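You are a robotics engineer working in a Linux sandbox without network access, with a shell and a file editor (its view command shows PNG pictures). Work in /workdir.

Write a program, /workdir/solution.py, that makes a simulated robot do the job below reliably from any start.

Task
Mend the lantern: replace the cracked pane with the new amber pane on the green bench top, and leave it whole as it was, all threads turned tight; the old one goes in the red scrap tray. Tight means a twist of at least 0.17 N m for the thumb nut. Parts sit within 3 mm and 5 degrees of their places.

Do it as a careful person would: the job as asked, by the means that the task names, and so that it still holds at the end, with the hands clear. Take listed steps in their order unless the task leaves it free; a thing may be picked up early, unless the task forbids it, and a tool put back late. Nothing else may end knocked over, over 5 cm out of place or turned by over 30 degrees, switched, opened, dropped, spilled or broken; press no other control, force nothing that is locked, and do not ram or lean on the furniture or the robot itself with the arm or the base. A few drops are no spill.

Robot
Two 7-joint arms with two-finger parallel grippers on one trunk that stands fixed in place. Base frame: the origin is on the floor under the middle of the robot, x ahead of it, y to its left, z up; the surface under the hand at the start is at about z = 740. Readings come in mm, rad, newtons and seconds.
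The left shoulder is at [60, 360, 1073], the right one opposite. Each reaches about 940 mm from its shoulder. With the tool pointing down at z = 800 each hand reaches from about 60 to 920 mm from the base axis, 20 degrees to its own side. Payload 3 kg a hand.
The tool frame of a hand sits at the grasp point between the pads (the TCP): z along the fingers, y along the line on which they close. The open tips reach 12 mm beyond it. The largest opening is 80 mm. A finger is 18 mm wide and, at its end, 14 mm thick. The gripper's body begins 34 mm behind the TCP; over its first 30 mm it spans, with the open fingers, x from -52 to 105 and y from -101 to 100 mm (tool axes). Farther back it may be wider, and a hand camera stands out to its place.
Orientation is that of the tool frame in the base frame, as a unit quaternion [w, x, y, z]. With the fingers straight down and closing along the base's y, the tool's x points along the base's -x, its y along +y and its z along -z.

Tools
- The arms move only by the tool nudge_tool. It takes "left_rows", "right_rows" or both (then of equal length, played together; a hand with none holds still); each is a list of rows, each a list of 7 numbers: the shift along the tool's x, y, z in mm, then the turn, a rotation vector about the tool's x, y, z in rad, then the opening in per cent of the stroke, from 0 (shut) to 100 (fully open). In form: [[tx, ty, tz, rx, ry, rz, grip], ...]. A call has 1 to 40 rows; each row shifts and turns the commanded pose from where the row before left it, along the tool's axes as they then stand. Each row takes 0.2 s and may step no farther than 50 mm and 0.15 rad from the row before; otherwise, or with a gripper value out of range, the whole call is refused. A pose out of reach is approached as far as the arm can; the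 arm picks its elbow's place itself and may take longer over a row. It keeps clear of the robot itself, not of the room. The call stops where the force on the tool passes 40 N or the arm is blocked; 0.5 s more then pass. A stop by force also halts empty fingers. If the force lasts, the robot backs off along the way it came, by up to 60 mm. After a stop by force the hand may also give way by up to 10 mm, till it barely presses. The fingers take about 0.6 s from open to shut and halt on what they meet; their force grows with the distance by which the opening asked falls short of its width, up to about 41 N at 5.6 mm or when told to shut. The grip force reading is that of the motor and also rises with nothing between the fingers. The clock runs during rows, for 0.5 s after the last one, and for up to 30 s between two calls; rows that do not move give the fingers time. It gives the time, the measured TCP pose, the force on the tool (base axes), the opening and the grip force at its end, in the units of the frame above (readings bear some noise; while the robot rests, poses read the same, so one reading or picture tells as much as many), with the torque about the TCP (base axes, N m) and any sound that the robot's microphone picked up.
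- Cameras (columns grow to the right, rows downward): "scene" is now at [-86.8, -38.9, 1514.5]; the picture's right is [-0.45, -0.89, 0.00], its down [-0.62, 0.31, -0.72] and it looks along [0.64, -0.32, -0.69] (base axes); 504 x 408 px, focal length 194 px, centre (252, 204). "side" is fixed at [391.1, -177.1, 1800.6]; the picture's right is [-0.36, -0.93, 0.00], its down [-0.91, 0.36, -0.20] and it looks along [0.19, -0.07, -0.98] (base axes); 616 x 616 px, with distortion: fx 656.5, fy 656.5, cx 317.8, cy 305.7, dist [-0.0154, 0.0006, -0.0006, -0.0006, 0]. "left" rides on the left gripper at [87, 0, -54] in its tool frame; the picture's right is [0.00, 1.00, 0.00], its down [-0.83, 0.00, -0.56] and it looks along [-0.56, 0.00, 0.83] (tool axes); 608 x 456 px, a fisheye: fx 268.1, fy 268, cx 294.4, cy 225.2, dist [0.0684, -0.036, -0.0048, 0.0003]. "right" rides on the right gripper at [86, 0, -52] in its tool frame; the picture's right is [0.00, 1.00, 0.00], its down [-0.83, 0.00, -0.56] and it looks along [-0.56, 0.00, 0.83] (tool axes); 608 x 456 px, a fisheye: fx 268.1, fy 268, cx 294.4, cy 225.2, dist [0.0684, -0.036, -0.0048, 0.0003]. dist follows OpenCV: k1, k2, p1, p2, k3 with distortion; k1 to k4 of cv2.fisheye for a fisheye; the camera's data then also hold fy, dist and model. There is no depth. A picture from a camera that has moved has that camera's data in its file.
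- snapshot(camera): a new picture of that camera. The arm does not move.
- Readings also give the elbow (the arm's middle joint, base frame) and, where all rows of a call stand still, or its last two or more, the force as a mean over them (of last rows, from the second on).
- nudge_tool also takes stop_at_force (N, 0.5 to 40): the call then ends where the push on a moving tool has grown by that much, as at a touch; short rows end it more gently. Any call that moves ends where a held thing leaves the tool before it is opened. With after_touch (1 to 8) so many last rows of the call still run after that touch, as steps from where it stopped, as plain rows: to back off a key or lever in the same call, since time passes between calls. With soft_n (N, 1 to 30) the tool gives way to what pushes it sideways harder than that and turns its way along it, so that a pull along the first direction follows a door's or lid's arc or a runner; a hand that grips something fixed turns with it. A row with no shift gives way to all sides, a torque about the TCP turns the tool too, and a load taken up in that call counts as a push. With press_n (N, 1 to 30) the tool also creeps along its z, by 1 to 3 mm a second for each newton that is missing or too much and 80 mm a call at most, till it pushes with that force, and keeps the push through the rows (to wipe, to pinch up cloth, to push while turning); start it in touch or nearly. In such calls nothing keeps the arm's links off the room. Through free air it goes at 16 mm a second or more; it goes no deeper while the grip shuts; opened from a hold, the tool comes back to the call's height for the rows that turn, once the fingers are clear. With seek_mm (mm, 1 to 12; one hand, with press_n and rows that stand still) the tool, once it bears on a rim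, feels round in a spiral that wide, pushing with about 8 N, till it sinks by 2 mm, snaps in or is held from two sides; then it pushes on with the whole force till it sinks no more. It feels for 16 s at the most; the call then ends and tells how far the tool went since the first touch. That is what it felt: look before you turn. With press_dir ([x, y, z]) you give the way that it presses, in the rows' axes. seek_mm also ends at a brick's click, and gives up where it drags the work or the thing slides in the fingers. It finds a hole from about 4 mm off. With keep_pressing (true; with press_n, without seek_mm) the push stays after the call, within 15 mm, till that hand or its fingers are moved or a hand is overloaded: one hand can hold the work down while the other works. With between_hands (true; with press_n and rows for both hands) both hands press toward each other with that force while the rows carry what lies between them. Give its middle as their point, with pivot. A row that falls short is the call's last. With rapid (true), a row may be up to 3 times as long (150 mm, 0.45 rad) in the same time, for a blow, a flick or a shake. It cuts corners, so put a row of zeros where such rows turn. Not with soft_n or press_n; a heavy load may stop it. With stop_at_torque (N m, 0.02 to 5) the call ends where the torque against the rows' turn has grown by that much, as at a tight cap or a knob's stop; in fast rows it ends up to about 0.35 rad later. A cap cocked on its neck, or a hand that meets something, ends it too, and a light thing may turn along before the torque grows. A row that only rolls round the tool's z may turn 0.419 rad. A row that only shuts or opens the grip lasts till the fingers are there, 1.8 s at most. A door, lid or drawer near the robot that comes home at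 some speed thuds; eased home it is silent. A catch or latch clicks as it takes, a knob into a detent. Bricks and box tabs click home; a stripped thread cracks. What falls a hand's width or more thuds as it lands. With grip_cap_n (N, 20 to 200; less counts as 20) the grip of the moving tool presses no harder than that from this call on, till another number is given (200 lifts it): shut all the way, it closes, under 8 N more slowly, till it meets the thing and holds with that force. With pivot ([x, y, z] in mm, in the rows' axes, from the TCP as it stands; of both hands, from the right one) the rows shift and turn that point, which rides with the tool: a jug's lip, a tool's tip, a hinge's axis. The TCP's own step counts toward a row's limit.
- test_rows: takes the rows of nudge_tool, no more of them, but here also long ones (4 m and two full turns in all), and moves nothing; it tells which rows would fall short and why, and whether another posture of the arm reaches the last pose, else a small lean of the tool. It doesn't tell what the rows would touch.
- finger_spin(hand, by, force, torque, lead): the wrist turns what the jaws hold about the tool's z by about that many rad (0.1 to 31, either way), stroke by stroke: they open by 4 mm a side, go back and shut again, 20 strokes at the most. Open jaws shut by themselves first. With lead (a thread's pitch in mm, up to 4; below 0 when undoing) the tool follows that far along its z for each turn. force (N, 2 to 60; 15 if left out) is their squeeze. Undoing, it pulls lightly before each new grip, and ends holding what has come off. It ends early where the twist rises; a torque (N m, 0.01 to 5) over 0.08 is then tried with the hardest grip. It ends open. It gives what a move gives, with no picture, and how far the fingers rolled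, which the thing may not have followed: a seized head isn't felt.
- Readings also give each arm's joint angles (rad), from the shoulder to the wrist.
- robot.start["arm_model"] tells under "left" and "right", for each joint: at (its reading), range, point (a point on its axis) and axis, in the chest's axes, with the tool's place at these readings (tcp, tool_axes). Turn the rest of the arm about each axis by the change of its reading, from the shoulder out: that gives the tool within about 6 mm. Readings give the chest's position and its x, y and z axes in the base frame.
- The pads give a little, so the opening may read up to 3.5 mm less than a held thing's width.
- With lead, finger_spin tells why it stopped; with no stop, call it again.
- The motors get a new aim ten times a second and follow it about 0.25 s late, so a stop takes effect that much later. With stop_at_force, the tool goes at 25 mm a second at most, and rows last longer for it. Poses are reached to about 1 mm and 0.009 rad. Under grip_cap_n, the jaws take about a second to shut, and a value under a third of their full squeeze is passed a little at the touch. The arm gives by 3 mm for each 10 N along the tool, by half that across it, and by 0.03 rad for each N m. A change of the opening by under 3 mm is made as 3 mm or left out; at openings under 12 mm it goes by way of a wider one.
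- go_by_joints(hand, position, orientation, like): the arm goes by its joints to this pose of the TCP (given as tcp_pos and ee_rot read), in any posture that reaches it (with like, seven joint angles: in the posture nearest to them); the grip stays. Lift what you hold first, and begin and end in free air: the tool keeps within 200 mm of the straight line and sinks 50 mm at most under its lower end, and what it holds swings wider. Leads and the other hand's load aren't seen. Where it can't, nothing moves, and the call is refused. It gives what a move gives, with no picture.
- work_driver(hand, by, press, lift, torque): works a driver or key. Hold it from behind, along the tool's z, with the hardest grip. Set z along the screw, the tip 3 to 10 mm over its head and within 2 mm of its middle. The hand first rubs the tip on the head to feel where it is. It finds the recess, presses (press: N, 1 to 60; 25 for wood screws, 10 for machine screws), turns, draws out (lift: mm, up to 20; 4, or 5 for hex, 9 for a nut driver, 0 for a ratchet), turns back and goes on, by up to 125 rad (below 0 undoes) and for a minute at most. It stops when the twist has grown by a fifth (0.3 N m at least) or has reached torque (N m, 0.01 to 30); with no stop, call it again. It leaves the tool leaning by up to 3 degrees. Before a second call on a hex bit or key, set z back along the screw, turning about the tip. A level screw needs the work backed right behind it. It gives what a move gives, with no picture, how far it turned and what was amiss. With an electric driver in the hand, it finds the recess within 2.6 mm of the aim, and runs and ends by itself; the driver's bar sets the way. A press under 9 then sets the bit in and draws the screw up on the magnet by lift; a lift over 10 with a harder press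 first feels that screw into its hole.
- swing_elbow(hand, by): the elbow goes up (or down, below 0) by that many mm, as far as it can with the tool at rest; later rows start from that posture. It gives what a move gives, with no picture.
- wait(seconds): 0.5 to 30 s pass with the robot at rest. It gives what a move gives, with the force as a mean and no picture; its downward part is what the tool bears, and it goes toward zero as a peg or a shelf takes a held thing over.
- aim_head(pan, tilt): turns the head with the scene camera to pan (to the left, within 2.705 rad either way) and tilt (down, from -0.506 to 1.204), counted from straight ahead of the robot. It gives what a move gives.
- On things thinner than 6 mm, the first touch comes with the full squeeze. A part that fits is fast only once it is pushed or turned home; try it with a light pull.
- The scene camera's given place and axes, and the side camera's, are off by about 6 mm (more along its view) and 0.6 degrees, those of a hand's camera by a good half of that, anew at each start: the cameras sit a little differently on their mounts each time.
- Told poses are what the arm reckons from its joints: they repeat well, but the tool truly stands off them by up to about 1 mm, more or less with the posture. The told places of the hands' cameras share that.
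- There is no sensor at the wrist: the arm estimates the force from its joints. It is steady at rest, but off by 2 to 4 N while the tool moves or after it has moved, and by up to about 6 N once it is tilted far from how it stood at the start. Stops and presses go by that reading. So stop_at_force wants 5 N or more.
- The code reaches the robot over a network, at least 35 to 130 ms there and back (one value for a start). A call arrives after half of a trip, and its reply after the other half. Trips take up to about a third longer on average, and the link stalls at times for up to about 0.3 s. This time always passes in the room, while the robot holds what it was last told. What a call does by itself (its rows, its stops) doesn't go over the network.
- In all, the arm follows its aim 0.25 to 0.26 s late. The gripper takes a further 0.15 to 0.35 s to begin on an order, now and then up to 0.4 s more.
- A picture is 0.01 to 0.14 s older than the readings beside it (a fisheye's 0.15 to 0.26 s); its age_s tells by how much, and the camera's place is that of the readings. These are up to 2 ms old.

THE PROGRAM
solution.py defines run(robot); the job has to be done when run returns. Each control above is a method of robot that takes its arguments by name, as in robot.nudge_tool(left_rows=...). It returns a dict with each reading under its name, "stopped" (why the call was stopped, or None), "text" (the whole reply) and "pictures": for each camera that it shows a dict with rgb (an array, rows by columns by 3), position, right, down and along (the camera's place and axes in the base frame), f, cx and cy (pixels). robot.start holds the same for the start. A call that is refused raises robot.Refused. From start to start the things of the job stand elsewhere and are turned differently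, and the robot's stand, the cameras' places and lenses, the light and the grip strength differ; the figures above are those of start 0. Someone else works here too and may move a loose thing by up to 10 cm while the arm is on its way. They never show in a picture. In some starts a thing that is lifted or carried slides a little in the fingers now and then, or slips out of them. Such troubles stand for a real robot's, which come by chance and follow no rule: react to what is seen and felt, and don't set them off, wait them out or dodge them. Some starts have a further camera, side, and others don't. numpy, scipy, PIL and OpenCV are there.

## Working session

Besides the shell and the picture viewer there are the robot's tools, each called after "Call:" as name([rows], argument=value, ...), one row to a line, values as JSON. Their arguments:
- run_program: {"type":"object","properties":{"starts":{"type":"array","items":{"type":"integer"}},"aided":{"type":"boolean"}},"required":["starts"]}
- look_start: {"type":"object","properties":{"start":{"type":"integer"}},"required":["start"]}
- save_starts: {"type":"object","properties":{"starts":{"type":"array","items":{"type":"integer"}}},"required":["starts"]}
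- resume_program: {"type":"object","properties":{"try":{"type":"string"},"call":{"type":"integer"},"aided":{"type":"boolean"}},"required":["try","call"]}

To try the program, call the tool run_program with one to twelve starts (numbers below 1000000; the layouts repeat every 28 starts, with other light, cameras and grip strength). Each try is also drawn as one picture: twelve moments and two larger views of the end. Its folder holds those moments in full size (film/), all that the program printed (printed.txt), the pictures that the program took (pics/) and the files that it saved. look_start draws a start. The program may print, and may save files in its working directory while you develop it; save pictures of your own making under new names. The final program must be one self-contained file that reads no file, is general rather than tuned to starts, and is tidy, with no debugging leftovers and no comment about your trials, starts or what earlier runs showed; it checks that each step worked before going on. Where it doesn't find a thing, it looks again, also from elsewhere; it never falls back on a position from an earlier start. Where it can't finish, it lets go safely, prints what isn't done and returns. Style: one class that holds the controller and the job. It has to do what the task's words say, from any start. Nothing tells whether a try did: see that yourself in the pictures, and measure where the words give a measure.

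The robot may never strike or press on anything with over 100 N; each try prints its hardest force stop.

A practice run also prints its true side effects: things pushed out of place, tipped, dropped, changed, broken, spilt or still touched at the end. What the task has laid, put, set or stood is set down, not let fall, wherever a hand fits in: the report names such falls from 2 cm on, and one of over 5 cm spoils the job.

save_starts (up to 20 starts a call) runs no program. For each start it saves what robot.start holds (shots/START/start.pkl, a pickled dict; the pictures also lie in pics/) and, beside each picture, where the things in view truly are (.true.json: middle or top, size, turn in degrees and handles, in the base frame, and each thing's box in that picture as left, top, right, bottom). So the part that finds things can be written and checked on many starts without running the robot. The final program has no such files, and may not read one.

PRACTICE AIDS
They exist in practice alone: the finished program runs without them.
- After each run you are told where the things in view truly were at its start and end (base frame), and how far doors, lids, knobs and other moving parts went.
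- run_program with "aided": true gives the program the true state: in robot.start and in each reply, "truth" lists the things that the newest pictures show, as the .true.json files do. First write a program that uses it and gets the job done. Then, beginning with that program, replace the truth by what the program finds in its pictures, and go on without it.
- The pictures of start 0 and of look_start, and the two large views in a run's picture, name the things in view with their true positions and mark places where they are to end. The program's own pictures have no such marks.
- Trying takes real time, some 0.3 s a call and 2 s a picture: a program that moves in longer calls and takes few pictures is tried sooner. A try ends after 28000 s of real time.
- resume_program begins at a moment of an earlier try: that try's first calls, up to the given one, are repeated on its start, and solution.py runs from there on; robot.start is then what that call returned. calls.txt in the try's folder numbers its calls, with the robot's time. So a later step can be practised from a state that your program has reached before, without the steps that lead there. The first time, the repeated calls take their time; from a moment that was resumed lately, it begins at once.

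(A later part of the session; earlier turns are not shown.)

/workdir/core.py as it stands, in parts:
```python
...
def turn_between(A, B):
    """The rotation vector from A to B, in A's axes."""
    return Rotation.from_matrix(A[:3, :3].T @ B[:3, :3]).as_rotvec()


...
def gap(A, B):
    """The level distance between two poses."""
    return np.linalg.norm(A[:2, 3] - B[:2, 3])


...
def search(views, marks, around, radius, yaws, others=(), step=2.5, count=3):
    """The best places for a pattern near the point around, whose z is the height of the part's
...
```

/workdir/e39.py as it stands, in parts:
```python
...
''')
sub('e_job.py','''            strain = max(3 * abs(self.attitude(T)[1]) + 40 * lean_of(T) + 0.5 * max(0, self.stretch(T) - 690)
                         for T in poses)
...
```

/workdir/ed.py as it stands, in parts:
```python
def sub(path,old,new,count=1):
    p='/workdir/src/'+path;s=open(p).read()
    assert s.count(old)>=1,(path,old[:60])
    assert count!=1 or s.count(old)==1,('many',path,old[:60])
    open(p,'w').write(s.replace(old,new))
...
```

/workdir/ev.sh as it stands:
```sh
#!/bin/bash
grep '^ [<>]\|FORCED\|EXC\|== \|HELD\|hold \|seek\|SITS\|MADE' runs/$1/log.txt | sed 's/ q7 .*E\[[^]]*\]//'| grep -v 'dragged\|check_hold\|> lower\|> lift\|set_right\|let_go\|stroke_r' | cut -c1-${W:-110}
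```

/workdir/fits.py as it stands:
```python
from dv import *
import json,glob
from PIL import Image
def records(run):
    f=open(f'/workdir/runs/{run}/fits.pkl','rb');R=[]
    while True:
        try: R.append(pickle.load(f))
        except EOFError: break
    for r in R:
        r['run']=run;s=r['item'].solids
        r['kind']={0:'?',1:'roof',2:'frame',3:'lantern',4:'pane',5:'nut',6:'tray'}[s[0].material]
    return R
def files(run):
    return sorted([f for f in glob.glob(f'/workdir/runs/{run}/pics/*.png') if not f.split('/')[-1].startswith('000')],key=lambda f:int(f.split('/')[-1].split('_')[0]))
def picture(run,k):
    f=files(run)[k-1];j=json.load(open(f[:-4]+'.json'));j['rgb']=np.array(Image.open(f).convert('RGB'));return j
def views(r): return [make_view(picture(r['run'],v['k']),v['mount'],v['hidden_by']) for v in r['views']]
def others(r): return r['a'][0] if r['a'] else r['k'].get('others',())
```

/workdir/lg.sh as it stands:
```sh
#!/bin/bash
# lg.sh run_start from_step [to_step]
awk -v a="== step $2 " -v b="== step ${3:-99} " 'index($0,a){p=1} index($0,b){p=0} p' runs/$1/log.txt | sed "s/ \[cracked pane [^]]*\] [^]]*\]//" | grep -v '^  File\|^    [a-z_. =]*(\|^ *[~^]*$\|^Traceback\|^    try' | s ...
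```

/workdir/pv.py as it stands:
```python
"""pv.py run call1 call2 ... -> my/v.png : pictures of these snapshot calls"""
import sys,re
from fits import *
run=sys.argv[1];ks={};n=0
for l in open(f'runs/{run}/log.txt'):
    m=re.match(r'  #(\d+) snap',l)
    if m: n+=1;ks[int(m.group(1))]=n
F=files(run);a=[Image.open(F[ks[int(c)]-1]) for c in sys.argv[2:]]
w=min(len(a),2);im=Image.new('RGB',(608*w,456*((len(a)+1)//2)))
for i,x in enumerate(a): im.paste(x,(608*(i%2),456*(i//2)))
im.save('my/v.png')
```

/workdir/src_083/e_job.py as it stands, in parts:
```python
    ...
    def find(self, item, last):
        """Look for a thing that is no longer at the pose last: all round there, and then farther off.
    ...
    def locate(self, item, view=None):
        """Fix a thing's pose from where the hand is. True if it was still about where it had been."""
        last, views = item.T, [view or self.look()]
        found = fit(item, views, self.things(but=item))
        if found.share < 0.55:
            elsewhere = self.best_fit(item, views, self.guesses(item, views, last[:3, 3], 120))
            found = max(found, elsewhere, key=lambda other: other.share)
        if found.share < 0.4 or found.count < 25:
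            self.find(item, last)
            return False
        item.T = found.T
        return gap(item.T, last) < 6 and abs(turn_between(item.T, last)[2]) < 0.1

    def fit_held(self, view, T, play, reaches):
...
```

```bash
cd /workdir && cat runs/092_start307/log.txt | sed -E 's/ Q\[[^]]*\] E\[[^]]*\]//' | cut -c1-150 | head -20;  W=170 ./lg.sh 088_start299 6 7 | sed -E 's/ q7 .*E\[[^]]*\]//' | grep -v 'test every' | tail -42; W=170 ./lg.sh 088_start309 5 6 | sed -E 's/ q7 .*E\[[^]]*\]//' | grep -A12 lay_in_tray | grep -v 'test every'
```

```text
  #1 [292] wait {'seconds': 0.5} p[520.2, -234.4, 881.6] F[-0.7, 1.7, -0.4] Mz0.15 w23.3 q7 -2.702
 > unscrew
 > stroke_range 
 < stroke_range [np.float64(1.858206648921405), np.float64(6.508206648921389)]
  #2 [294] 4  p[520.1, -234.2, 883.2] F[0.9, 0.6, 1.2] Mz0.3 w36.3 q7 -3.004
  #3 [298] 13  p[520.4, -234.3, 881.6] F[-0.4, -0.1, 4.6] Mz0.2 w24.4 q7 1.326
 > stroke_range 
 < stroke_range [np.float64(1.858206648921405), np.float64(6.508206648921389)]
  #4 [300] 4  p[520.6, -233.6, 882.5] F[-0.3, -0.5, 0.5] Mz0.18 w36.3 q7 1.573
  #5 [304] 13  p[520.1, -235.2, 881.6] F[-2.7, -0.6, 1.9] Mz0.18 w23.5 q7 -2.45
  #6 [307] 14  p[520.5, -235.0, 883.8] F[1.2, -1.9, -1.2] Mz0.28 w36.5 q7 1.574
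  #7 [311] 13  p[520.5, -233.7, 882.0] F[1.3, -0.5, -0.5] Mz0.04 w23.5 q7 -2.457
 > comes_off
  #8 [313] 7  p[520.6, -234.1, 887.3] F[-0.3, -0.9, -1.2] Mz0.12 w23.5 q7 -2.466
  #9 snap
    fit white lantern 1v share 0.88 n68 (588.9,-203.2,739.9 yaw159.7 tilt0.8) moved[ 1.34  1.33 -0.06] err[ 1.03  0.07 -0.07] 0.7 tilt0
 < comes_off True
 > lift
  #10 [316] 7  p[520.1, -233.7, 938.1] F[1.0, 2.1, -0.4] Mz0.19 w23.5 q7 -2.546
 > park
 > check_hold 
    hold [ 0.75 -0.   78.8 ] [-0.0, -0.0, 3.142]
    fit white lantern 1v share 0.75 n441 (515.0,339.5,740.0 125.2) moved[-0.18  0.85  0.  ] err[-0.98  0.53  0.  ] 0.2
  #172 [397] 3  p[473.2, 309.2, 946.8] F[-0.2, -0.2, -0.9] Mz0.15 w4.6
 > lower  
  #173 [401] 18 SF p[473.3, 308.9, 912.5] F[0.3, -1.3, -0.9] Mz-0.06 w4.6
  #174 [405] 16 SF p[473.3, 308.9, 835.4] F[-0.3, 0.0, -0.9] Mz0.13 w4.6
  #175 [406] 4 SF p[473.4, 309.2, 830.6] F[-0.8, -0.4, -0.6] Mz0.17 w4.6 row 4: force
 < lower True
 > let_go
  #176 [408] 2  p[473.4, 309.2, 830.6] F[-1.0, -0.3, -0.8] Mz0.18 w21.7
  #177 [410] 6  p[473.6, 309.0, 865.3] F[-0.5, 0.2, -2.0] Mz-0.07 w21.7
  #178 snap
    fit white lantern 1v share 0.61 n329 (514.9,339.1,740.0 125.2) moved[-0.1  -0.45  0.  ] err[-1.08  0.08  0.  ] 0.2
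    SITS pane 1v 0.61 n22
    sits False
EXC Astray("the new pane doesn't sit in its place") put_on lose
 > recover
  #179 [413] 10  p[472.8, 309.4, 915.8] F[-0.9, -0.1, -1.7] Mz0.12 w21.7
 > find the new pane 
  #180 [416] 11  p[443.3, 312.9, 1040.0] F[-0.1, -0.5, -1.2] Mz0.0 w21.7
  #181 snap
  #182 [419] 14  p[464.7, 280.9, 1039.6] F[-1.7, 0.3, -0.4] Mz-0.02 w21.7
  #183 snap
  #184 [426] 27  p[475.2, 339.2, 1040.5] F[0.0, 0.1, -1.1] Mz0.14 w21.7
  #185 snap
  #186 [430] 15  p[503.1, 312.7, 1040.3] F[-1.1, -0.7, -0.5] Mz0.26 w21.7
  #187 snap
    fit white lantern 4v share 0.69 n1720 (515.4,339.8,740.0 125.2) moved[0.51 0.77 0.  ] err[-0.57  0.85  0.  ] 0.2
    sightings 4 [[480.0, 303.0, 827.0]]
  #188 [437] 25  p[450.7, 306.4, 971.3] F[-0.4, 0.3, 0.0] Mz0.22 w21.7
  #189 snap
  #190 [441] 15  p[471.4, 274.3, 971.4] F[-0.7, 0.0, -2.2] Mz0.08 w21.7
  #191 snap
  #192 [447] 25  p[482.7, 332.2, 971.0] F[-0.9, 0.2, -0.3] Mz0.12 w21.7
  #193 snap
  #194 [451] 15  p[509.3, 305.5, 971.5] F[0.2, 0.5, -1.8] Mz0.07 w21.7
  #195 snap
    SITS pane 4v 0.81 n178
    sits True
    MADE pane 4 [472.9, 309.9, 795.5] -55 tilt0 seated1 best n/a TRUE [([656.0, 123.0, 746.0], -17.0, 90)]
== step 6 put in the new pane call 195 t 451 real 479 cpu 57
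 > lay_in_tray
  #135 [334] 21  p[475.9, -589.4, 849.8] F[0.8, 0.2, 0.0] Mz-0.05 w4.3
  #136 snap
    fit tray 1v share 0.39 n165 (479.6,-571.5,740.0 -90.0) moved[-0.7  -1.41  0.  ] err[-0.4  -1.52  0.5 ] -0.0
    search red 0.57@478,-573,740/-88 0.31@475,-550,740/-88 0.29@478,-613,740/-88
    fit tray 1v share 0.37 n157 (479.6,-571.7,740.0 -90.0) moved[1.8 0.9 0. ] err[-0.41 -1.7   0.5 ] -0.0
 > find the scrap tray 
  #137 [337] 11  p[453.7, -557.2, 1040.3] F[2.0, -0.6, -2.1] Mz-0.06 w4.3
  #138 snap
  #139 [341] 15  p[489.4, -541.4, 1040.2] F[0.4, -1.5, -0.5] Mz-0.15 w4.3
  #140 snap
```

```bash
cd /workdir && W=170 ./lg.sh 088_start309 5 6 | sed -E 's/ q7 .*E\[[^]]*\]//' | grep -A30 'find the scrap' | grep 'fit\|search\|>' | head; echo; for k in 'lay_in_tray:tray' ; do grep -h -A9 "> lay_in_tray" runs/0[678]*/log.txt | grep 'fit tray 1v' | awk '{print $5}' | sort -n | head -20 | tr '\n' ' '; done; echo; grep -h -A4 "> take " runs/0[78]*/log.txt | grep 'fit .* 1v' | sed 's/white //' | awk '{print $2, $5}' | sort -k1,1 -k2,2n | awk '{c[$1]++; if(c[$1]<=14) s[$1]=s[$1]" "$2} END{for(k in s) print k,c[k],s[k]}'; python pv.py 088_start309 136
```

```text
 > find the scrap tray 
    search red 0.82@480,-570,740/-88 0.45@480,-593,740/-88 0.44@480,-548,740/-88
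    fit tray 4v share 0.58 n964 (479.8,-570.8,740.0 -89.9) moved[-0.48 -0.69  0.  ] err[-0.19 -0.79  0.5 ] 0.1
    fit tray 1v share 0.45 n191 (479.3,-572.4,740.0 -90.0) moved[-0.51 -1.59  0.  ] err[-0.7  -2.39  0.5 ] 0.0
    search red 0.54@477,-573,740/-88 0.31@475,-551,740/-88 0.28@477,-613,740/-88
    fit tray 1v share 0.45 n192 (479.3,-572.4,740.0 -90.0) moved[1.99 0.9  0.  ] err[-0.7  -2.39  0.5 ] 0.0
 > tray_holds_pane

0.11 0.14 0.15 0.16 0.17 0.17 0.18 0.19 0.19 0.19 0.19 0.20 0.20 0.21 0.21 0.22 0.25 0.27 0.29 0.31 
lantern 395  0.54 0.55 0.55 0.55 0.57 0.57 0.57 0.58 0.58 0.59 0.59 0.59 0.59 0.60
nut 142  0.00 0.00 0.00 0.00 0.66 0.67 0.70 0.70 0.71 0.72 0.74 0.76 0.77 0.80
frame 69  0.03 0.04 0.05 0.07 0.17 0.28 0.57 0.63 0.65 0.70 0.72 0.75 0.75 0.76
roof 79  0.03 0.11 0.14 0.81 0.82 0.84 0.84 0.86 0.87 0.87 0.87 0.88 0.89 0.90
pane 43  0.49 0.52 0.52 0.53 0.57 0.57 0.58 0.58 0.59 0.60 0.60 0.60 0.60 0.61
```

View /workdir/my/v.png

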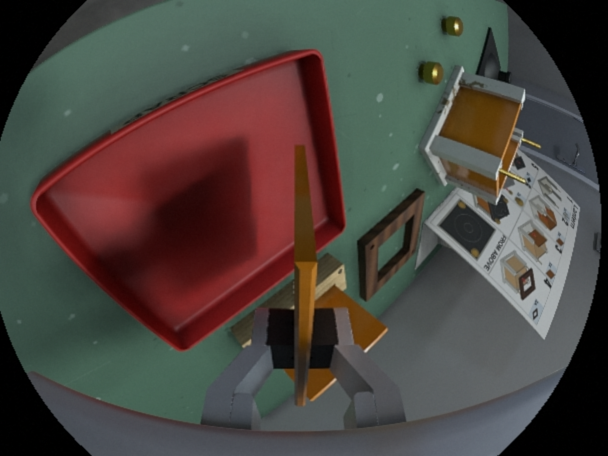

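```bash
cd /workdir && python - <<'EOF'
import glob,re,numpy as np
res={}
for f in sorted(glob.glob('runs/0[5678]*/log.txt')):
    cur=None;ctx=''
    def flush():
        global cur
        if cur: res.setdefault((cur[0],cur[2]),[]).append((cur[1],f[5:18],cur[3]))
        cur=None
    for l in open(f):
        if l.startswith(' > ') and 'check_hold' not in l: flush();ctx=l.split()[1]
        if l.startswith('  #'): flush()
        m=re.search(r'fit (?:white )?(\S+) 1v share (\S+) n(\d+) .*err\[\s*(\S+)\s+(\S+)',l)
        if m and ctx in('take','seat','lay_in_tray','let_go'):
            k=m.group(1);s=float(m.group(2));e=np.hypot(float(m.group(4)),float(m.group(5)))
            if ctx=='seat' and k!='lantern': continue
            if cur is None or s>cur[1]: cur=[k,s,ctx,round(e)]
    flush()
for k,v in sorted(res.items()): v.sort();print(k,len(v),[(a,c) for a,b,c in v[:12]])
EOF
```

```text
('frame', 'let_go') 210 [(0.52, 1), (0.56, 3), (0.57, 0), (0.59, 2), (0.65, 1), (0.69, 1), (0.69, 1), (0.69, 1), (0.69, 1), (0.69, 1), (0.69, 0), (0.7, 0)]
('frame', 'take') 209 [(0.57, 1), (0.57, 2), (0.6, 3), (0.63, 1), (0.63, 3), (0.65, 1), (0.65, 1), (0.66, 2), (0.66, 2), (0.66, 2), (0.67, 1), (0.68, 1)]
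('lantern', 'lay_in_tray') 1 [(0.42, 244)]
('lantern', 'let_go') 763 [(0.42, 2), (0.45, 1), (0.45, 0), (0.45, 1), (0.45, 1), (0.46, 1), (0.46, 1), (0.46, 2), (0.47, 1), (0.48, 1), (0.48, 1), (0.48, 1)]
('lantern', 'seat') 771 [(0.0, 0), (0.05, 347), (0.2, 31), (0.3, 13), (0.42, 1), (0.42, 0), (0.43, 1), (0.45, 0), (0.48, 1), (0.49, 0), (0.5, 1), (0.51, 1)]
('lantern', 'take') 890 [(0.52, 1), (0.53, 1), (0.54, 1), (0.55, 2), (0.55, 1), (0.55, 1), (0.55, 0), (0.55, 2), (0.56, 0), (0.56, 2), (0.56, 1), (0.57, 0)]
('nut', 'let_go') 358 [(0.57, 1), (0.6, 2), (0.61, 3), (0.65, 1), (0.68, 0), (0.69, 1), (0.7, 1), (0.71, 0), (0.72, 1), (0.74, 1), (0.74, 0), (0.75, 1)]
('nut', 'take') 307 [(0.16, 13), (0.63, 2), (0.65, 1), (0.66, 0), (0.67, 1), (0.7, 0), (0.7, 1), (0.7, 0), (0.71, 1), (0.72, 1), (0.73, 2), (0.74, 1)]
('pane', 'take') 173 [(0.44, 1), (0.49, 1), (0.49, 1), (0.49, 2), (0.5, 1), (0.52, 1), (0.52, 1), (0.52, 2), (0.53, 1), (0.54, 1), (0.55, 1), (0.55, 0)]
('roof', 'let_go') 195 [(0.58, 3), (0.78, 0), (0.78, 1), (0.79, 1), (0.81, 1), (0.81, 1), (0.82, 0), (0.83, 1), (0.84, 1), (0.84, 1), (0.85, 1), (0.86, 1)]
('roof', 'take') 192 [(0.62, 2), (0.79, 1), (0.8, 0), (0.81, 1), (0.82, 1), (0.82, 2), (0.83, 1), (0.84, 0), (0.84, 1), (0.84, 1), (0.84, 0), (0.86, 1)]
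('tray', 'lay_in_tray') 174 [(0.36, 2), (0.37, 1), (0.39, 2), (0.42, 1), (0.43, 1), (0.44, 1), (0.45, 1), (0.45, 1), (0.45, 1), (0.46, 2), (0.46, 1), (0.46, 1)]
```

```bash
cd /workdir && cat > e44.py <<'EOF'
from ed import *
sub('e_job.py','''        if found.share < 0.4 or found.count < 25:
            self.find(item, last)
            return False
        item.T = found.T
        return gap(item.T, last) < 6 and abs(turn_between(item.T, last)[2]) < 0.1
''','''        stayed = gap(found.T, last) < 6 and abs(turn_between(found.T, last)[2]) < 0.1
        if found.share < (0.33 if stayed else 0.4) or found.count < 25:
            self.find(item, last)
            return False
        item.T = found.T
        return stayed
''')
EOF
python e44.py && ./build.sh && cp stub.py solution.py
```

```text
(no output)
```

Call:
run_program(starts=[310,311,312,313,314,315,316,317,318,319,320,321], aided=true)

```text
start 310: the program ran to its end; ended at 768 s after 392 calls; force stops 0; side effects: none; picture: runs/093_start310/film.png
truly, at the start (base frame, mm): white lantern middle [512.0, -215.0, 807.0], turned -75.0 degrees; amber pane middle [498.0, -165.0, 795.0], turned 15.0 degrees; amber pane middle [525.0, -266.0, 795.0], turned 15.0 degrees; amber pane middle [620.0, -555.0, 791.0], turned -90.0 degrees; lantern frame middle [512.0, -215.0, 847.0], turned -75.0 degrees; lantern roof middle [512.0, -215.0, 878.0], turned -75.0 degrees; thumb nut middle [448.0, -178.0, 871.0], turned -75.0 degrees; thumb nut middle [575.0, -252.0, 871.0], turned -75.0 degrees; cracked pane middle [461.0, -229.0, 795.0], turned -75.0 degrees; red scrap tray top [477.0, -440.0, 744.0], turned 138.0 degrees; red scrap tray middle [477.0, -440.0, 752.0], turned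 138.0 degrees; leaflet middle [712.0, -220.0, 885.0], turned -85.0 degrees
truly, at the end (base frame, mm): white lantern middle [514.0, -217.0, 807.0], turned -76.0 degrees; amber pane middle [502.0, -166.0, 795.0], turned 14.0 degrees; amber pane middle [464.0, -229.0, 795.0], turned -76.0 degrees; lantern frame middle [514.0, -216.0, 847.0], turned -76.0 degrees; lantern roof middle [515.0, -216.0, 878.0], turned -76.0 degrees; thumb nut middle [451.0, -179.0, 871.0], turned -92.0 degrees; thumb nut middle [578.0, -254.0, 871.0], turned -67.0 degrees; cracked pane middle [472.0, -448.0, 746.0], turned 137.0 degrees; red scrap tray top [477.0, -440.0, 744.0], turned 138.0 degrees; red scrap tray middle [477.0, -440.0, 752.0], turned 138.0 degrees
The lantern is mended.

start 311: the program ran to its end; ended at 793 s after 430 calls; force stops 0; side effects: none; picture: runs/093_start311/film.png
truly, at the start (base frame, mm): white lantern middle [443.0, -189.0, 807.0], turned -93.0 degrees; amber pane middle [446.0, -137.0, 795.0], turned -3.0 degrees; amber pane middle [441.0, -241.0, 795.0], turned -3.0 degrees; amber pane middle [520.0, -605.0, 791.0], turned -90.0 degrees; lantern frame middle [443.0, -189.0, 847.0], turned -93.0 degrees; lantern roof middle [443.0, -189.0, 878.0], turned -93.0 degrees; thumb nut middle [394.0, -135.0, 871.0], turned -93.0 degrees; thumb nut middle [493.0, -244.0, 871.0], turned -93.0 degrees; cracked pane middle [391.0, -187.0, 795.0], turned -93.0 degrees; red scrap tray top [502.0, -452.0, 744.0], turned 9.0 degrees; red scrap tray middle [502.0, -452.0, 752.0], turned 9.0 degrees
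truly, at the end (base frame, mm): white lantern middle [441.0, -187.0, 807.0], turned -94.0 degrees; amber pane middle [446.0, -135.0, 795.0], turned -4.0 degrees; amber pane middle [437.0, -239.0, 795.0], turned -4.0 degrees; amber pane middle [389.0, -184.0, 795.0], turned 86.0 degrees; lantern frame middle [442.0, -186.0, 847.0], turned -94.0 degrees; lantern roof middle [442.0, -186.0, 878.0], turned -94.0 degrees; thumb nut middle [393.0, -131.0, 871.0], turned -145.0 degrees; thumb nut middle [489.0, -243.0, 871.0], turned -117.0 degrees; cracked pane middle [502.0, -443.0, 746.0], turned 173.0 degrees; red scrap tray top [503.0, -447.0, 744.0], turned 8.0 degrees; red scrap tray middle [503.0, -447.0, 752.0], turned 8.0 degrees
truly, parts that move: light switch rocker turns from -7 (shut) to 7 (open) degrees: 7 at the start, 7 to 7 on the way, 7 at the end
The lantern is mended.

start 312: the program ran to its end; ended at 774 s after 427 calls; force stops 0; side effects: none; picture: runs/093_start312/film.png
truly, at the start (base frame, mm): white lantern middle [613.0, 298.0, 807.0], turned -113.0 degrees; amber pane middle [593.0, 250.0, 795.0], turned -23.0 degrees; amber pane middle [866.0, 81.0, 791.0], turned -45.0 degrees; lantern frame middle [613.0, 298.0, 847.0], turned -113.0 degrees; lantern roof middle [613.0, 298.0, 878.0], turned -113.0 degrees; thumb nut middle [585.0, 366.0, 871.0], turned -113.0 degrees; thumb nut middle [641.0, 230.0, 871.0], turned -113.0 degrees; cracked pane middle [565.0, 318.0, 795.0], turned -113.0 degrees; red scrap tray top [742.0, 50.0, 744.0], turned -133.0 degrees; leaflet middle [742.0, 419.0, 885.0], turned -46.0 degrees; red scrap tray middle [742.0, 50.0, 752.0], turned -133.0 degrees
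truly, at the end (base frame, mm): white lantern middle [611.0, 300.0, 807.0], turned -113.0 degrees; amber pane middle [591.0, 252.0, 795.0], turned -23.0 degrees; amber pane middle [564.0, 321.0, 795.0], turned -113.0 degrees; lantern frame middle [611.0, 300.0, 847.0], turned -113.0 degrees; lantern roof middle [611.0, 301.0, 878.0], turned -113.0 degrees; thumb nut middle [583.0, 369.0, 871.0], turned -45.0 degrees; thumb nut middle [639.0, 232.0, 871.0], turned -32.0 degrees; cracked pane middle [740.0, 46.0, 746.0], turned -28.0 degrees; red scrap tray top [742.0, 50.0, 744.0], turned -133.0 degrees
The lantern is mended.

start 313: the program ran to its end; ended at 806 s after 415 calls; force stops 0; side effects: none; picture: runs/093_start313/film.png
truly, at the start (base frame, mm): white lantern middle [610.0, 149.0, 807.0], turned -65.0 degrees; amber pane middle [588.0, 196.0, 795.0], turned 25.0 degrees; amber pane middle [632.0, 101.0, 795.0], turned 25.0 degrees; amber pane middle [866.0, -60.0, 791.0], turned -45.0 degrees; lantern frame middle [610.0, 149.0, 847.0], turned -65.0 degrees; lantern roof middle [610.0, 149.0, 878.0], turned -65.0 degrees; thumb nut middle [541.0, 174.0, 871.0], turned -65.0 degrees; thumb nut middle [679.0, 123.0, 871.0], turned -65.0 degrees; cracked pane middle [563.0, 127.0, 795.0], turned -65.0 degrees; red scrap tray top [694.0, -102.0, 744.0], turned 130.0 degrees; leaflet middle [682.0, 389.0, 885.0], turned -41.0 degrees; red scrap tray middle [694.0, -102.0, 752.0], turned 130.0 degrees
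truly, at the end (base frame, mm): white lantern middle [616.0, 153.0, 807.0], turned -66.0 degrees; amber pane middle [637.0, 105.0, 795.0], turned 24.0 degrees; amber pane middle [568.0, 132.0, 795.0], turned -66.0 degrees; lantern frame middle [616.0, 153.0, 847.0], turned -66.0 degrees; lantern roof middle [616.0, 154.0, 878.0], turned -66.0 degrees; thumb nut middle [547.0, 180.0, 871.0], turned 117.0 degrees; thumb nut middle [684.0, 126.0, 871.0], turned 30.0 degrees; cracked pane middle [691.0, -105.0, 746.0], turned -50.0 degrees; red scrap tray top [691.0, -105.0, 744.0], turned 130.0 degrees; leaflet middle [682.0, 389.0, 885.0], turned -41.0 degrees
The lantern is mended.

start 314: the program ran to its end; ended at 755 s after 402 calls; force stops 0; side effects: none; picture: runs/093_start314/film.png
truly, at the start (base frame, mm): white lantern middle [635.0, -247.0, 807.0], turned -119.0 degrees; amber pane middle [680.0, -272.0, 795.0], turned -119.0 degrees; amber pane middle [661.0, -201.0, 795.0], turned -29.0 degrees; amber pane middle [610.0, -292.0, 795.0], turned -29.0 degrees; amber pane middle [620.0, -555.0, 791.0], turned -90.0 degrees; lantern frame middle [635.0, -247.0, 847.0], turned -119.0 degrees; lantern roof middle [635.0, -247.0, 878.0], turned -119.0 degrees; thumb nut middle [615.0, -176.0, 871.0], turned -119.0 degrees; thumb nut middle [655.0, -317.0, 871.0], turned -119.0 degrees; cracked pane middle [590.0, -221.0, 795.0], turned -119.0 degrees; red scrap tray top [483.0, -490.0, 744.0], turned -20.0 degrees; red scrap tray middle [483.0, -490.0, 752.0], turned -20.0 degrees; leaflet middle [825.0, -91.0, 885.0], turned -90.0 degrees
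truly, at the end (base frame, mm): white lantern middle [638.0, -245.0, 807.0], turned -121.0 degrees; amber pane middle [683.0, -272.0, 795.0], turned -121.0 degrees; amber pane middle [665.0, -200.0, 795.0], turned -31.0 degrees; amber pane middle [611.0, -290.0, 795.0], turned -31.0 degrees; amber pane middle [594.0, -219.0, 795.0], turned 59.0 degrees; lantern frame middle [638.0, -245.0, 847.0], turned -121.0 degrees; lantern roof middle [638.0, -245.0, 878.0], turned -121.0 degrees; thumb nut middle [620.0, -174.0, 871.0], turned -94.0 degrees; thumb nut middle [656.0, -316.0, 871.0], turned -143.0 degrees; cracked pane middle [480.0, -498.0, 746.0], turned 160.0 degrees; red scrap tray top [483.0, -490.0, 744.0], turned -20.0 degrees; red scrap tray middle [483.0, -490.0, 752.0], turned -20.0 degrees
The lantern is mended.

start 315: the program ran to its end; ended at 798 s after 409 calls; force stops 0; side effects: none; picture: runs/093_start315/film.png
truly, at the start (base frame, mm): white lantern middle [422.0, -163.0, 807.0], turned -131.0 degrees; amber pane middle [461.0, -197.0, 795.0], turned -131.0 degrees; amber pane middle [456.0, -124.0, 795.0], turned -41.0 degrees; amber pane middle [387.0, -202.0, 795.0], turned -41.0 degrees; amber pane middle [520.0, -505.0, 791.0], turned -90.0 degrees; lantern frame middle [422.0, -163.0, 847.0], turned -131.0 degrees; lantern roof middle [422.0, -163.0, 878.0], turned -131.0 degrees; thumb nut middle [417.0, -89.0, 871.0], turned -131.0 degrees; thumb nut middle [426.0, -236.0, 871.0], turned -131.0 degrees; cracked pane middle [382.0, -129.0, 795.0], turned -131.0 degrees; red scrap tray top [392.0, -396.0, 744.0], turned 174.0 degrees; leaflet middle [686.0, -42.0, 885.0], turned -93.0 degrees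; red scrap tray middle [392.0, -396.0, 752.0], turned 174.0 degrees
truly, at the end (base frame, mm): white lantern middle [414.0, -164.0, 807.0], turned -135.0 degrees; amber pane middle [451.0, -127.0, 795.0], turned -45.0 degrees; amber pane middle [377.0, -201.0, 795.0], turned -45.0 degrees; amber pane middle [377.0, -128.0, 795.0], turned 44.0 degrees; lantern frame middle [414.0, -164.0, 847.0], turned -136.0 degrees; lantern roof middle [413.0, -164.0, 878.0], turned -136.0 degrees; thumb nut middle [414.0, -90.0, 871.0], turned -118.0 degrees; thumb nut middle [413.0, -238.0, 871.0], turned -94.0 degrees; cracked pane middle [392.0, -398.0, 746.0], turned 99.0 degrees; red scrap tray top [392.0, -396.0, 744.0], turned 174.0 degrees; red scrap tray middle [392.0, -396.0, 752.0], turned 174.0 degrees
The lantern is mended.

start 316: the program ran to its end; ended at 775 s after 426 calls; force stops 0; side effects: none; picture: runs/093_start316/film.png
truly, at the start (base frame, mm): white lantern middle [569.0, 240.0, 807.0], turned -90.0 degrees; amber pane middle [569.0, 292.0, 795.0], turned 0.0 degrees; amber pane middle [569.0, 188.0, 795.0], turned 0.0 degrees; amber pane middle [866.0, 11.0, 791.0], turned -45.0 degrees; lantern frame middle [569.0, 240.0, 847.0], turned -90.0 degrees; lantern roof middle [569.0, 240.0, 878.0], turned -90.0 degrees; thumb nut middle [517.0, 293.0, 871.0], turned -90.0 degrees; thumb nut middle [621.0, 188.0, 871.0], turned -90.0 degrees; cracked pane middle [517.0, 241.0, 795.0], turned -90.0 degrees; red scrap tray top [699.0, -25.0, 744.0], turned -135.0 degrees; red scrap tray middle [699.0, -25.0, 752.0], turned -135.0 degrees; leaflet middle [711.0, 419.0, 885.0], turned -38.0 degrees
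truly, at the end (base frame, mm): white lantern middle [569.0, 242.0, 807.0], turned -90.0 degrees; amber pane middle [569.0, 189.0, 795.0], turned 0.0 degrees; amber pane middle [517.0, 242.0, 795.0], turned -90.0 degrees; lantern frame middle [568.0, 241.0, 847.0], turned -90.0 degrees; lantern roof middle [568.0, 242.0, 878.0], turned -90.0 degrees; thumb nut middle [517.0, 294.0, 871.0], turned 7.0 degrees; thumb nut middle [621.0, 189.0, 871.0], turned 15.0 degrees; cracked pane middle [701.0, -24.0, 746.0], turned -30.0 degrees; red scrap tray top [699.0, -25.0, 744.0], turned -135.0 degrees; light switch rocker middle [520.0, 732.0, 1193.0], turned to 7.0 degrees (shut -7.0, open 7.0)
truly, parts that move: light switch rocker turns from -7 (shut) to 7 (open) degrees: 7 at the start, 7 to 7 on the way, 7 at the end
The lantern is mended.

start 317: the program ran to its end; ended at 385 s after 139 calls; force stops 0; side effects: ln nut2 on the floor; picture: runs/093_start317/film.png
truly, at the start (base frame, mm): white lantern middle [669.0, 48.0, 807.0], turned -33.0 degrees; amber pane middle [626.0, 76.0, 795.0], turned 57.0 degrees; amber pane middle [866.0, -60.0, 791.0], turned -45.0 degrees; lantern frame middle [669.0, 48.0, 847.0], turned -33.0 degrees; lantern roof middle [669.0, 48.0, 878.0], turned -33.0 degrees; thumb nut middle [597.0, 33.0, 871.0], turned -33.0 degrees; thumb nut middle [741.0, 63.0, 871.0], turned -33.0 degrees; cracked pane middle [641.0, 4.0, 795.0], turned -33.0 degrees; red scrap tray top [778.0, -170.0, 744.0], turned -45.0 degrees; leaflet middle [670.0, 388.0, 885.0], turned -48.0 degrees; red scrap tray middle [778.0, -170.0, 752.0], turned -45.0 degrees
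truly, at the end (base frame, mm): white lantern middle [670.0, 47.0, 807.0], turned -33.0 degrees; amber pane middle [698.0, 91.0, 795.0], turned -33.0 degrees; amber pane middle [626.0, 75.0, 795.0], turned 57.0 degrees; amber pane middle [713.0, 19.0, 795.0], turned 57.0 degrees; amber pane middle [866.0, -60.0, 791.0], turned -45.0 degrees; lantern frame middle [670.0, 47.0, 847.0], turned -33.0 degrees; lantern roof middle [670.0, 47.0, 878.0], turned -33.0 degrees; thumb nut middle [598.0, 32.0, 871.0], turned -33.0 degrees; thumb nut middle [500.0, -124.0, 12.0], turned -81.0 degrees; cracked pane middle [641.0, 3.0, 795.0], turned -33.0 degrees; red scrap tray top [778.0, -170.0, 744.0], turned -45.0 degrees; leaflet middle [670.0, 388.0, 885.0], turned -48.0 degrees
Stopped: a thumb nut can't be found. Not done: take off the first nut, take off the second nut, take off the roof, take off the frame, put the cracked pane in the tray, put in the new pane, put on the frame, put on the roof, screw on the first nut, screw on the second nut, draw back.

start 318: the program ran to its end; ended at 880 s after 507 calls; force stops 0; side effects: none; picture: runs/093_start318/film.png
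truly, at the start (base frame, mm): white lantern middle [616.0, 270.0, 807.0], turned -9.0 degrees; amber pane middle [625.0, 321.0, 795.0], turned -9.0 degrees; amber pane middle [565.0, 278.0, 795.0], turned 81.0 degrees; amber pane middle [668.0, 262.0, 795.0], turned 81.0 degrees; amber pane middle [866.0, 11.0, 791.0], turned -45.0 degrees; lantern frame middle [616.0, 270.0, 847.0], turned -9.0 degrees; lantern roof middle [616.0, 270.0, 878.0], turned -9.0 degrees; thumb nut middle [556.0, 227.0, 871.0], turned -9.0 degrees; thumb nut middle [676.0, 313.0, 871.0], turned -9.0 degrees; cracked pane middle [608.0, 219.0, 795.0], turned -9.0 degrees; red scrap tray top [772.0, -61.0, 744.0], turned 120.0 degrees; leaflet middle [700.0, 452.0, 885.0], turned -44.0 degrees
truly, at the end (base frame, mm): white lantern middle [608.0, 286.0, 807.0], turned -20.0 degrees; amber pane middle [559.0, 302.0, 795.0], turned 71.0 degrees; amber pane middle [657.0, 268.0, 795.0], turned 70.0 degrees; amber pane middle [590.0, 236.0, 795.0], turned -20.0 degrees; lantern frame middle [608.0, 285.0, 847.0], turned -19.0 degrees; lantern roof middle [609.0, 285.0, 878.0], turned -19.0 degrees; thumb nut middle [542.0, 254.0, 871.0], turned 100.0 degrees; thumb nut middle [675.0, 317.0, 871.0], turned 98.0 degrees; cracked pane middle [772.0, -60.0, 746.0], turned -60.0 degrees; red scrap tray top [768.0, -63.0, 744.0], turned 120.0 degrees; light switch rocker middle [520.0, 732.0, 1193.0], turned to 7.0 degrees (shut -7.0, open 7.0)
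truly, parts that move: light switch rocker turns from -7 (shut) to 7 (open) degrees: 7 at the start, 7 to 7 on the way, 7 at the end
The lantern is mended.

start 319: the program ran to its end; ended at 726 s after 383 calls; force stops 0; side effects: none; picture: runs/093_start319/film.png
truly, at the start (base frame, mm): white lantern middle [668.0, 91.0, 807.0], turned -89.0 degrees; amber pane middle [666.0, 143.0, 795.0], turned 1.0 degrees; amber pane middle [669.0, 39.0, 795.0], turned 1.0 degrees; amber pane middle [866.0, 11.0, 791.0], turned -45.0 degrees; lantern frame middle [668.0, 91.0, 847.0], turned -89.0 degrees; lantern roof middle [668.0, 91.0, 878.0], turned -89.0 degrees; thumb nut middle [614.0, 142.0, 871.0], turned -89.0 degrees; thumb nut middle [721.0, 40.0, 871.0], turned -89.0 degrees; cracked pane middle [615.0, 90.0, 795.0], turned -89.0 degrees; red scrap tray top [778.0, -99.0, 744.0], turned -45.0 degrees; leaflet middle [697.0, 407.0, 885.0], turned -52.0 degrees; red scrap tray middle [778.0, -99.0, 752.0], turned -45.0 degrees
truly, at the end (base frame, mm): white lantern middle [663.0, 91.0, 807.0], turned -91.0 degrees; amber pane middle [662.0, 39.0, 795.0], turned 0.0 degrees; amber pane middle [611.0, 92.0, 795.0], turned -91.0 degrees; lantern frame middle [663.0, 92.0, 847.0], turned -90.0 degrees; lantern roof middle [663.0, 92.0, 878.0], turned -90.0 degrees; thumb nut middle [612.0, 144.0, 871.0], turned 2.0 degrees; thumb nut middle [715.0, 39.0, 871.0], turned -1.0 degrees; cracked pane middle [787.0, -96.0, 746.0], turned -75.0 degrees; red scrap tray top [778.0, -99.0, 744.0], turned -45.0 degrees; leaflet middle [697.0, 407.0, 885.0], turned -52.0 degrees; light switch rocker middle [520.0, 732.0, 1193.0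], turned to 7.0 degrees (shut -7.0, open 7.0)
truly, parts that move: light switch rocker turns from -7 (shut) to 7 (open) degrees: 7 at the start, 7 to 7 on the way, 7 at the end
The lantern is mended.

start 320: the program ran to its end; ended at 436 s after 187 calls; force stops 0; side effects: none; picture: runs/093_start320/film.png
truly, at the start (base frame, mm): white lantern middle [594.0, 235.0, 807.0], turned -45.0 degrees; amber pane middle [557.0, 272.0, 795.0], turned 45.0 degrees; amber pane middle [630.0, 198.0, 795.0], turned 45.0 degrees; amber pane middle [866.0, 81.0, 791.0], turned -45.0 degrees; lantern frame middle [594.0, 235.0, 847.0], turned -45.0 degrees; lantern roof middle [594.0, 235.0, 878.0], turned -45.0 degrees; thumb nut middle [520.0, 235.0, 871.0], turned -45.0 degrees; thumb nut middle [667.0, 235.0, 871.0], turned -45.0 degrees; cracked pane middle [557.0, 198.0, 795.0], turned -45.0 degrees; red scrap tray top [733.0, 30.0, 744.0], turned -41.0 degrees; red scrap tray middle [733.0, 30.0, 752.0], turned -41.0 degrees; leaflet middle [679.0, 485.0, 885.0], turned -59.0 degrees
truly, at the end (base frame, mm): white lantern middle [593.0, 235.0, 807.0], turned -44.0 degrees; amber pane middle [630.0, 272.0, 795.0], turned -44.0 degrees; amber pane middle [556.0, 270.0, 795.0], turned 46.0 degrees; amber pane middle [631.0, 198.0, 795.0], turned 46.0 degrees; amber pane middle [604.0, 75.0, 755.0], turned 54.0 degrees; lantern frame middle [458.0, 498.0, 747.0], turned 45.0 degrees; lantern roof middle [409.0, 307.0, 764.0], turned -45.0 degrees; thumb nut middle [538.0, 370.0, 751.0], turned 50.0 degrees; thumb nut middle [506.0, 130.0, 751.0], turned 147.0 degrees; cracked pane middle [731.0, 27.0, 746.0], turned -26.0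 degrees; red scrap tray top [731.0, 27.0, 744.0], turned -41.0 degrees; leaflet middle [679.0, 485.0, 885.0], turned -59.0 degrees
Stopped: the new pane lies where the fingers can't get round it. Not done: put in the new pane, put on the frame, put on the roof, screw on the first nut, screw on the second nut, draw back.

start 321: the program ran to its end; ended at 713 s after 385 calls; force stops 0; side effects: none; picture: runs/093_start321/film.png
truly, at the start (base frame, mm): white lantern middle [635.0, 135.0, 807.0], turned -54.0 degrees; amber pane middle [605.0, 177.0, 795.0], turned 36.0 degrees; amber pane middle [666.0, 93.0, 795.0], turned 36.0 degrees; amber pane middle [866.0, -60.0, 791.0], turned -45.0 degrees; lantern frame middle [635.0, 135.0, 847.0], turned -54.0 degrees; lantern roof middle [635.0, 135.0, 878.0], turned -54.0 degrees; thumb nut middle [563.0, 146.0, 871.0], turned -54.0 degrees; thumb nut middle [708.0, 123.0, 871.0], turned -54.0 degrees; cracked pane middle [593.0, 104.0, 795.0], turned -54.0 degrees; red scrap tray top [778.0, -170.0, 744.0], turned -45.0 degrees; leaflet middle [666.0, 402.0, 885.0], turned -40.0 degrees; red scrap tray middle [778.0, -170.0, 752.0], turned -45.0 degrees
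truly, at the end (base frame, mm): white lantern middle [637.0, 135.0, 807.0], turned -55.0 degrees; amber pane middle [607.0, 178.0, 795.0], turned 35.0 degrees; amber pane middle [666.0, 92.0, 795.0], turned 35.0 degrees; amber pane middle [594.0, 106.0, 795.0], turned -55.0 degrees; lantern frame middle [637.0, 135.0, 847.0], turned -55.0 degrees; lantern roof middle [636.0, 135.0, 878.0], turned -55.0 degrees; thumb nut middle [565.0, 148.0, 871.0], turned 37.0 degrees; thumb nut middle [709.0, 122.0, 871.0], turned 34.0 degrees; cracked pane middle [776.0, -168.0, 746.0], turned -120.0 degrees; red scrap tray top [778.0, -170.0, 744.0], turned -45.0 degrees; leaflet middle [666.0, 402.0, 885.0], turned -40.0 degrees
The lantern is mended.
```

```bash
cd /workdir && ./ev.sh 093_start317; ./ev.sh 093_start320; ./ev.sh 093_start318
```

```text
== step 0 find the things call 0 t 0 real 0 cpu 1
 > calibrate
== step 1 take off the first nut call 29 t 50 real 83 cpu 16
 > take a thumb nut
 < take True
 > unscrew
 > comes_off
 < comes_off True
 > park
EXC Astray('a thumb nut slipped out of the fingers') take_off park set_down travel follow play lose
 > recover
 > find a thumb nut 
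    MADE nut 3 False best n/a TRUE [([598.0, 32.0, 871.0], -33.0, 0), ([500.0, -124.0, 12.0], -81.0, 90)]
    MADE nut 4 False best n/a TRUE [([598.0, 32.0, 871.0], -33.0, 0), ([500.0, -124.0, 12.0], -81.0, 90)]
    MADE nut 4 False best n/a TRUE [([598.0, 32.0, 871.0], -33.0, 0), ([500.0, -124.0, 12.0], -81.0, 90)]
    MADE nut 4 False best n/a TRUE [([598.0, 32.0, 871.0], -33.0, 0), ([500.0, -124.0, 12.0], -81.0, 90)]
    MADE nut 4 False best n/a TRUE [([598.0, 32.0, 871.0], -33.0, 0), ([500.0, -124.0, 12.0], -81.0, 90)]
    MADE nut 3 False best n/a TRUE [([598.0, 32.0, 871.0], -33.0, 0), ([500.0, -124.0, 12.0], -81.0, 90)]
 > give_up
== end call 139 t 385 real 377 cpu 58
== step 0 find the things call 0 t 0 real 0 cpu 1
 > calibrate
== step 1 take off the first nut call 29 t 51 real 90 cpu 18
 > take a thumb nut
 < take True
 > unscrew
 > comes_off
 < comes_off True
 > park
    hold [-0.69  0.43 15.77] [0.0, 0.0, 0.0]
== step 2 take off the second nut call 63 t 161 real 189 cpu 21
 > take a thumb nut
 < take True
 > unscrew
 > comes_off
 < comes_off True
 > park
    hold [ 0.    0.04 15.72] [0.0, 0.0, -0.0]
== step 3 take off the roof call 97 t 259 real 289 cpu 24
 > take the roof
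 < take True
 > park
    hold [-0.27  0.05 41.26] [0.0, 0.0, 0.005]
== step 4 take off the frame call 111 t 282 real 311 cpu 26
 > take the frame
 < take True
 > park
    hold [-0.61 52.65 14.69] [0.005, -0.004, -0.005]
== step 5 put the cracked pane in the tray call 125 t 308 real 335 cpu 27
 > take the cracked pane
 < take True
 > lay_in_tray
 > tray_holds_pane
 < tray_holds_pane True
== step 6 put in the new pane call 149 t 348 real 371 cpu 29
 > fetch the new pane
 > take the new pane
 < take False
 > regrasp
    hold [-8.3 -0.  83.4] [0.469, -0.0, 3.106]
EXC Astray('the new pane slipped out of the fingers') put_on fetch pick_up regrasp lift move play lose
 > recover
 > find the new pane 
    SITS pane 4v 0.24 n72
    MADE pane 4 [604.4, 73.9, 753.5] yaw-126 tilt73 seated0 best n/a TRUE [([604.0, 75.0, 755.0], 54.0, 73), (
== step 6 put in the new pane call 185 t 421 real 438 cpu 41
 > fetch the new pane
 > take the new pane
EXC RuntimeError("the new pane lies where the fingers can't get round it") put_on fetch pick_up take awkward_g
 > give_up
== end call 187 t 436 real 444 cpu 41
== step 0 find the things call 0 t 0 real 0 cpu 1
 > calibrate
== step 1 take off the first nut call 29 t 49 real 92 cpu 17
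 > take a thumb nut
 < take True
 > unscrew
 > comes_off
 < comes_off True
 > park
    hold [-0.72 -0.04 15.48] [0.0, 0.0, 0.0]
== step 2 take off the second nut call 107 t 228 real 276 cpu 20
 > take a thumb nut
 < take True
 > unscrew
 > comes_off
 < comes_off True
 > park
    hold [ 0.22 -0.16 15.4 ] [0.0, 0.0, -0.0]
== step 3 take off the roof call 141 t 324 real 383 cpu 23
 > take the roof
 < take True
 > park
    hold [ 0.25  0.52 41.87] [-0.007, 0.003, 0.003]
== step 4 take off the frame call 157 t 349 real 404 cpu 25
 > take the frame
 < take True
 > park
    hold [ 0.11 52.02 13.89] [-0.003, -0.004, 0.005]
== step 5 put the cracked pane in the tray call 171 t 372 real 426 cpu 26
 > take the cracked pane
 < take True
 > lay_in_tray
 > tray_holds_pane
 < tray_holds_pane True
== step 6 put in the new pane call 195 t 410 real 459 cpu 28
 > fetch the new pane
 > take the new pane
 < take False
 > regrasp
    HELD off [  0.14   0.17 -14.49] tilt 0 0
    hold [ 3.28 -0.   83.92] [0.701, -0.0, 3.062]
 > seat
    hold [-0.75 -0.   79.  ] [-0.0, -0.0, 3.142]
 < lower True
    SITS pane 1v 0.91 n41
== step 7 put on the frame call 225 t 462 real 506 cpu 32
 > fetch the frame
 > take the frame
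 > unwind
 < take True
 > seat
    hold [-0.73 51.97 13.26] [-0.002, -0.007, -0.0]
 > has_tipped
 < has_tipped False
 < lower True
    SITS frame 1v 0.71 n235
== step 8 put on the roof call 249 t 500 real 535 cpu 33
 > fetch the roof
 > take the roof
 < take True
 > seat
    hold [-0.17 -0.33 41.78] [0.007, 0.002, 0.001]
 > has_tipped
 < has_tipped False
 < lower True
    SITS roof 1v 0.90 n180
== step 9 screw on the first nut call 266 t 524 real 558 cpu 35
 > fetch a thumb nut
 > take a thumb nut
 < take True
 > seat
    hold [-0.48  0.03 14.67] [0.0, 0.0, -0.0]
  #278 [547] 3 {'press_n': 8, 'seek_mm': 4} p[558.2, 223.1, 880.9] F[-1.3, 0.0, 1.8] Mz-0.07 w24.3 the left to
 < lower True
 > screw_down
== step 10 screw on the second nut call 363 t 669 real 769 cpu 53
 > fetch a thumb nut
 > take a thumb nut
 < take True
 > seat
    hold [-0.06 -0.01 16.07] [0.0, 0.0, -0.033]
 < lower True
 > screw_down
    HELD off [3.44 0.89 0.37] tilt 0 0
== step 11 draw back call 506 t 875 real 1049 cpu 68
== end call 507 t 880 real 1053 cpu 68
```

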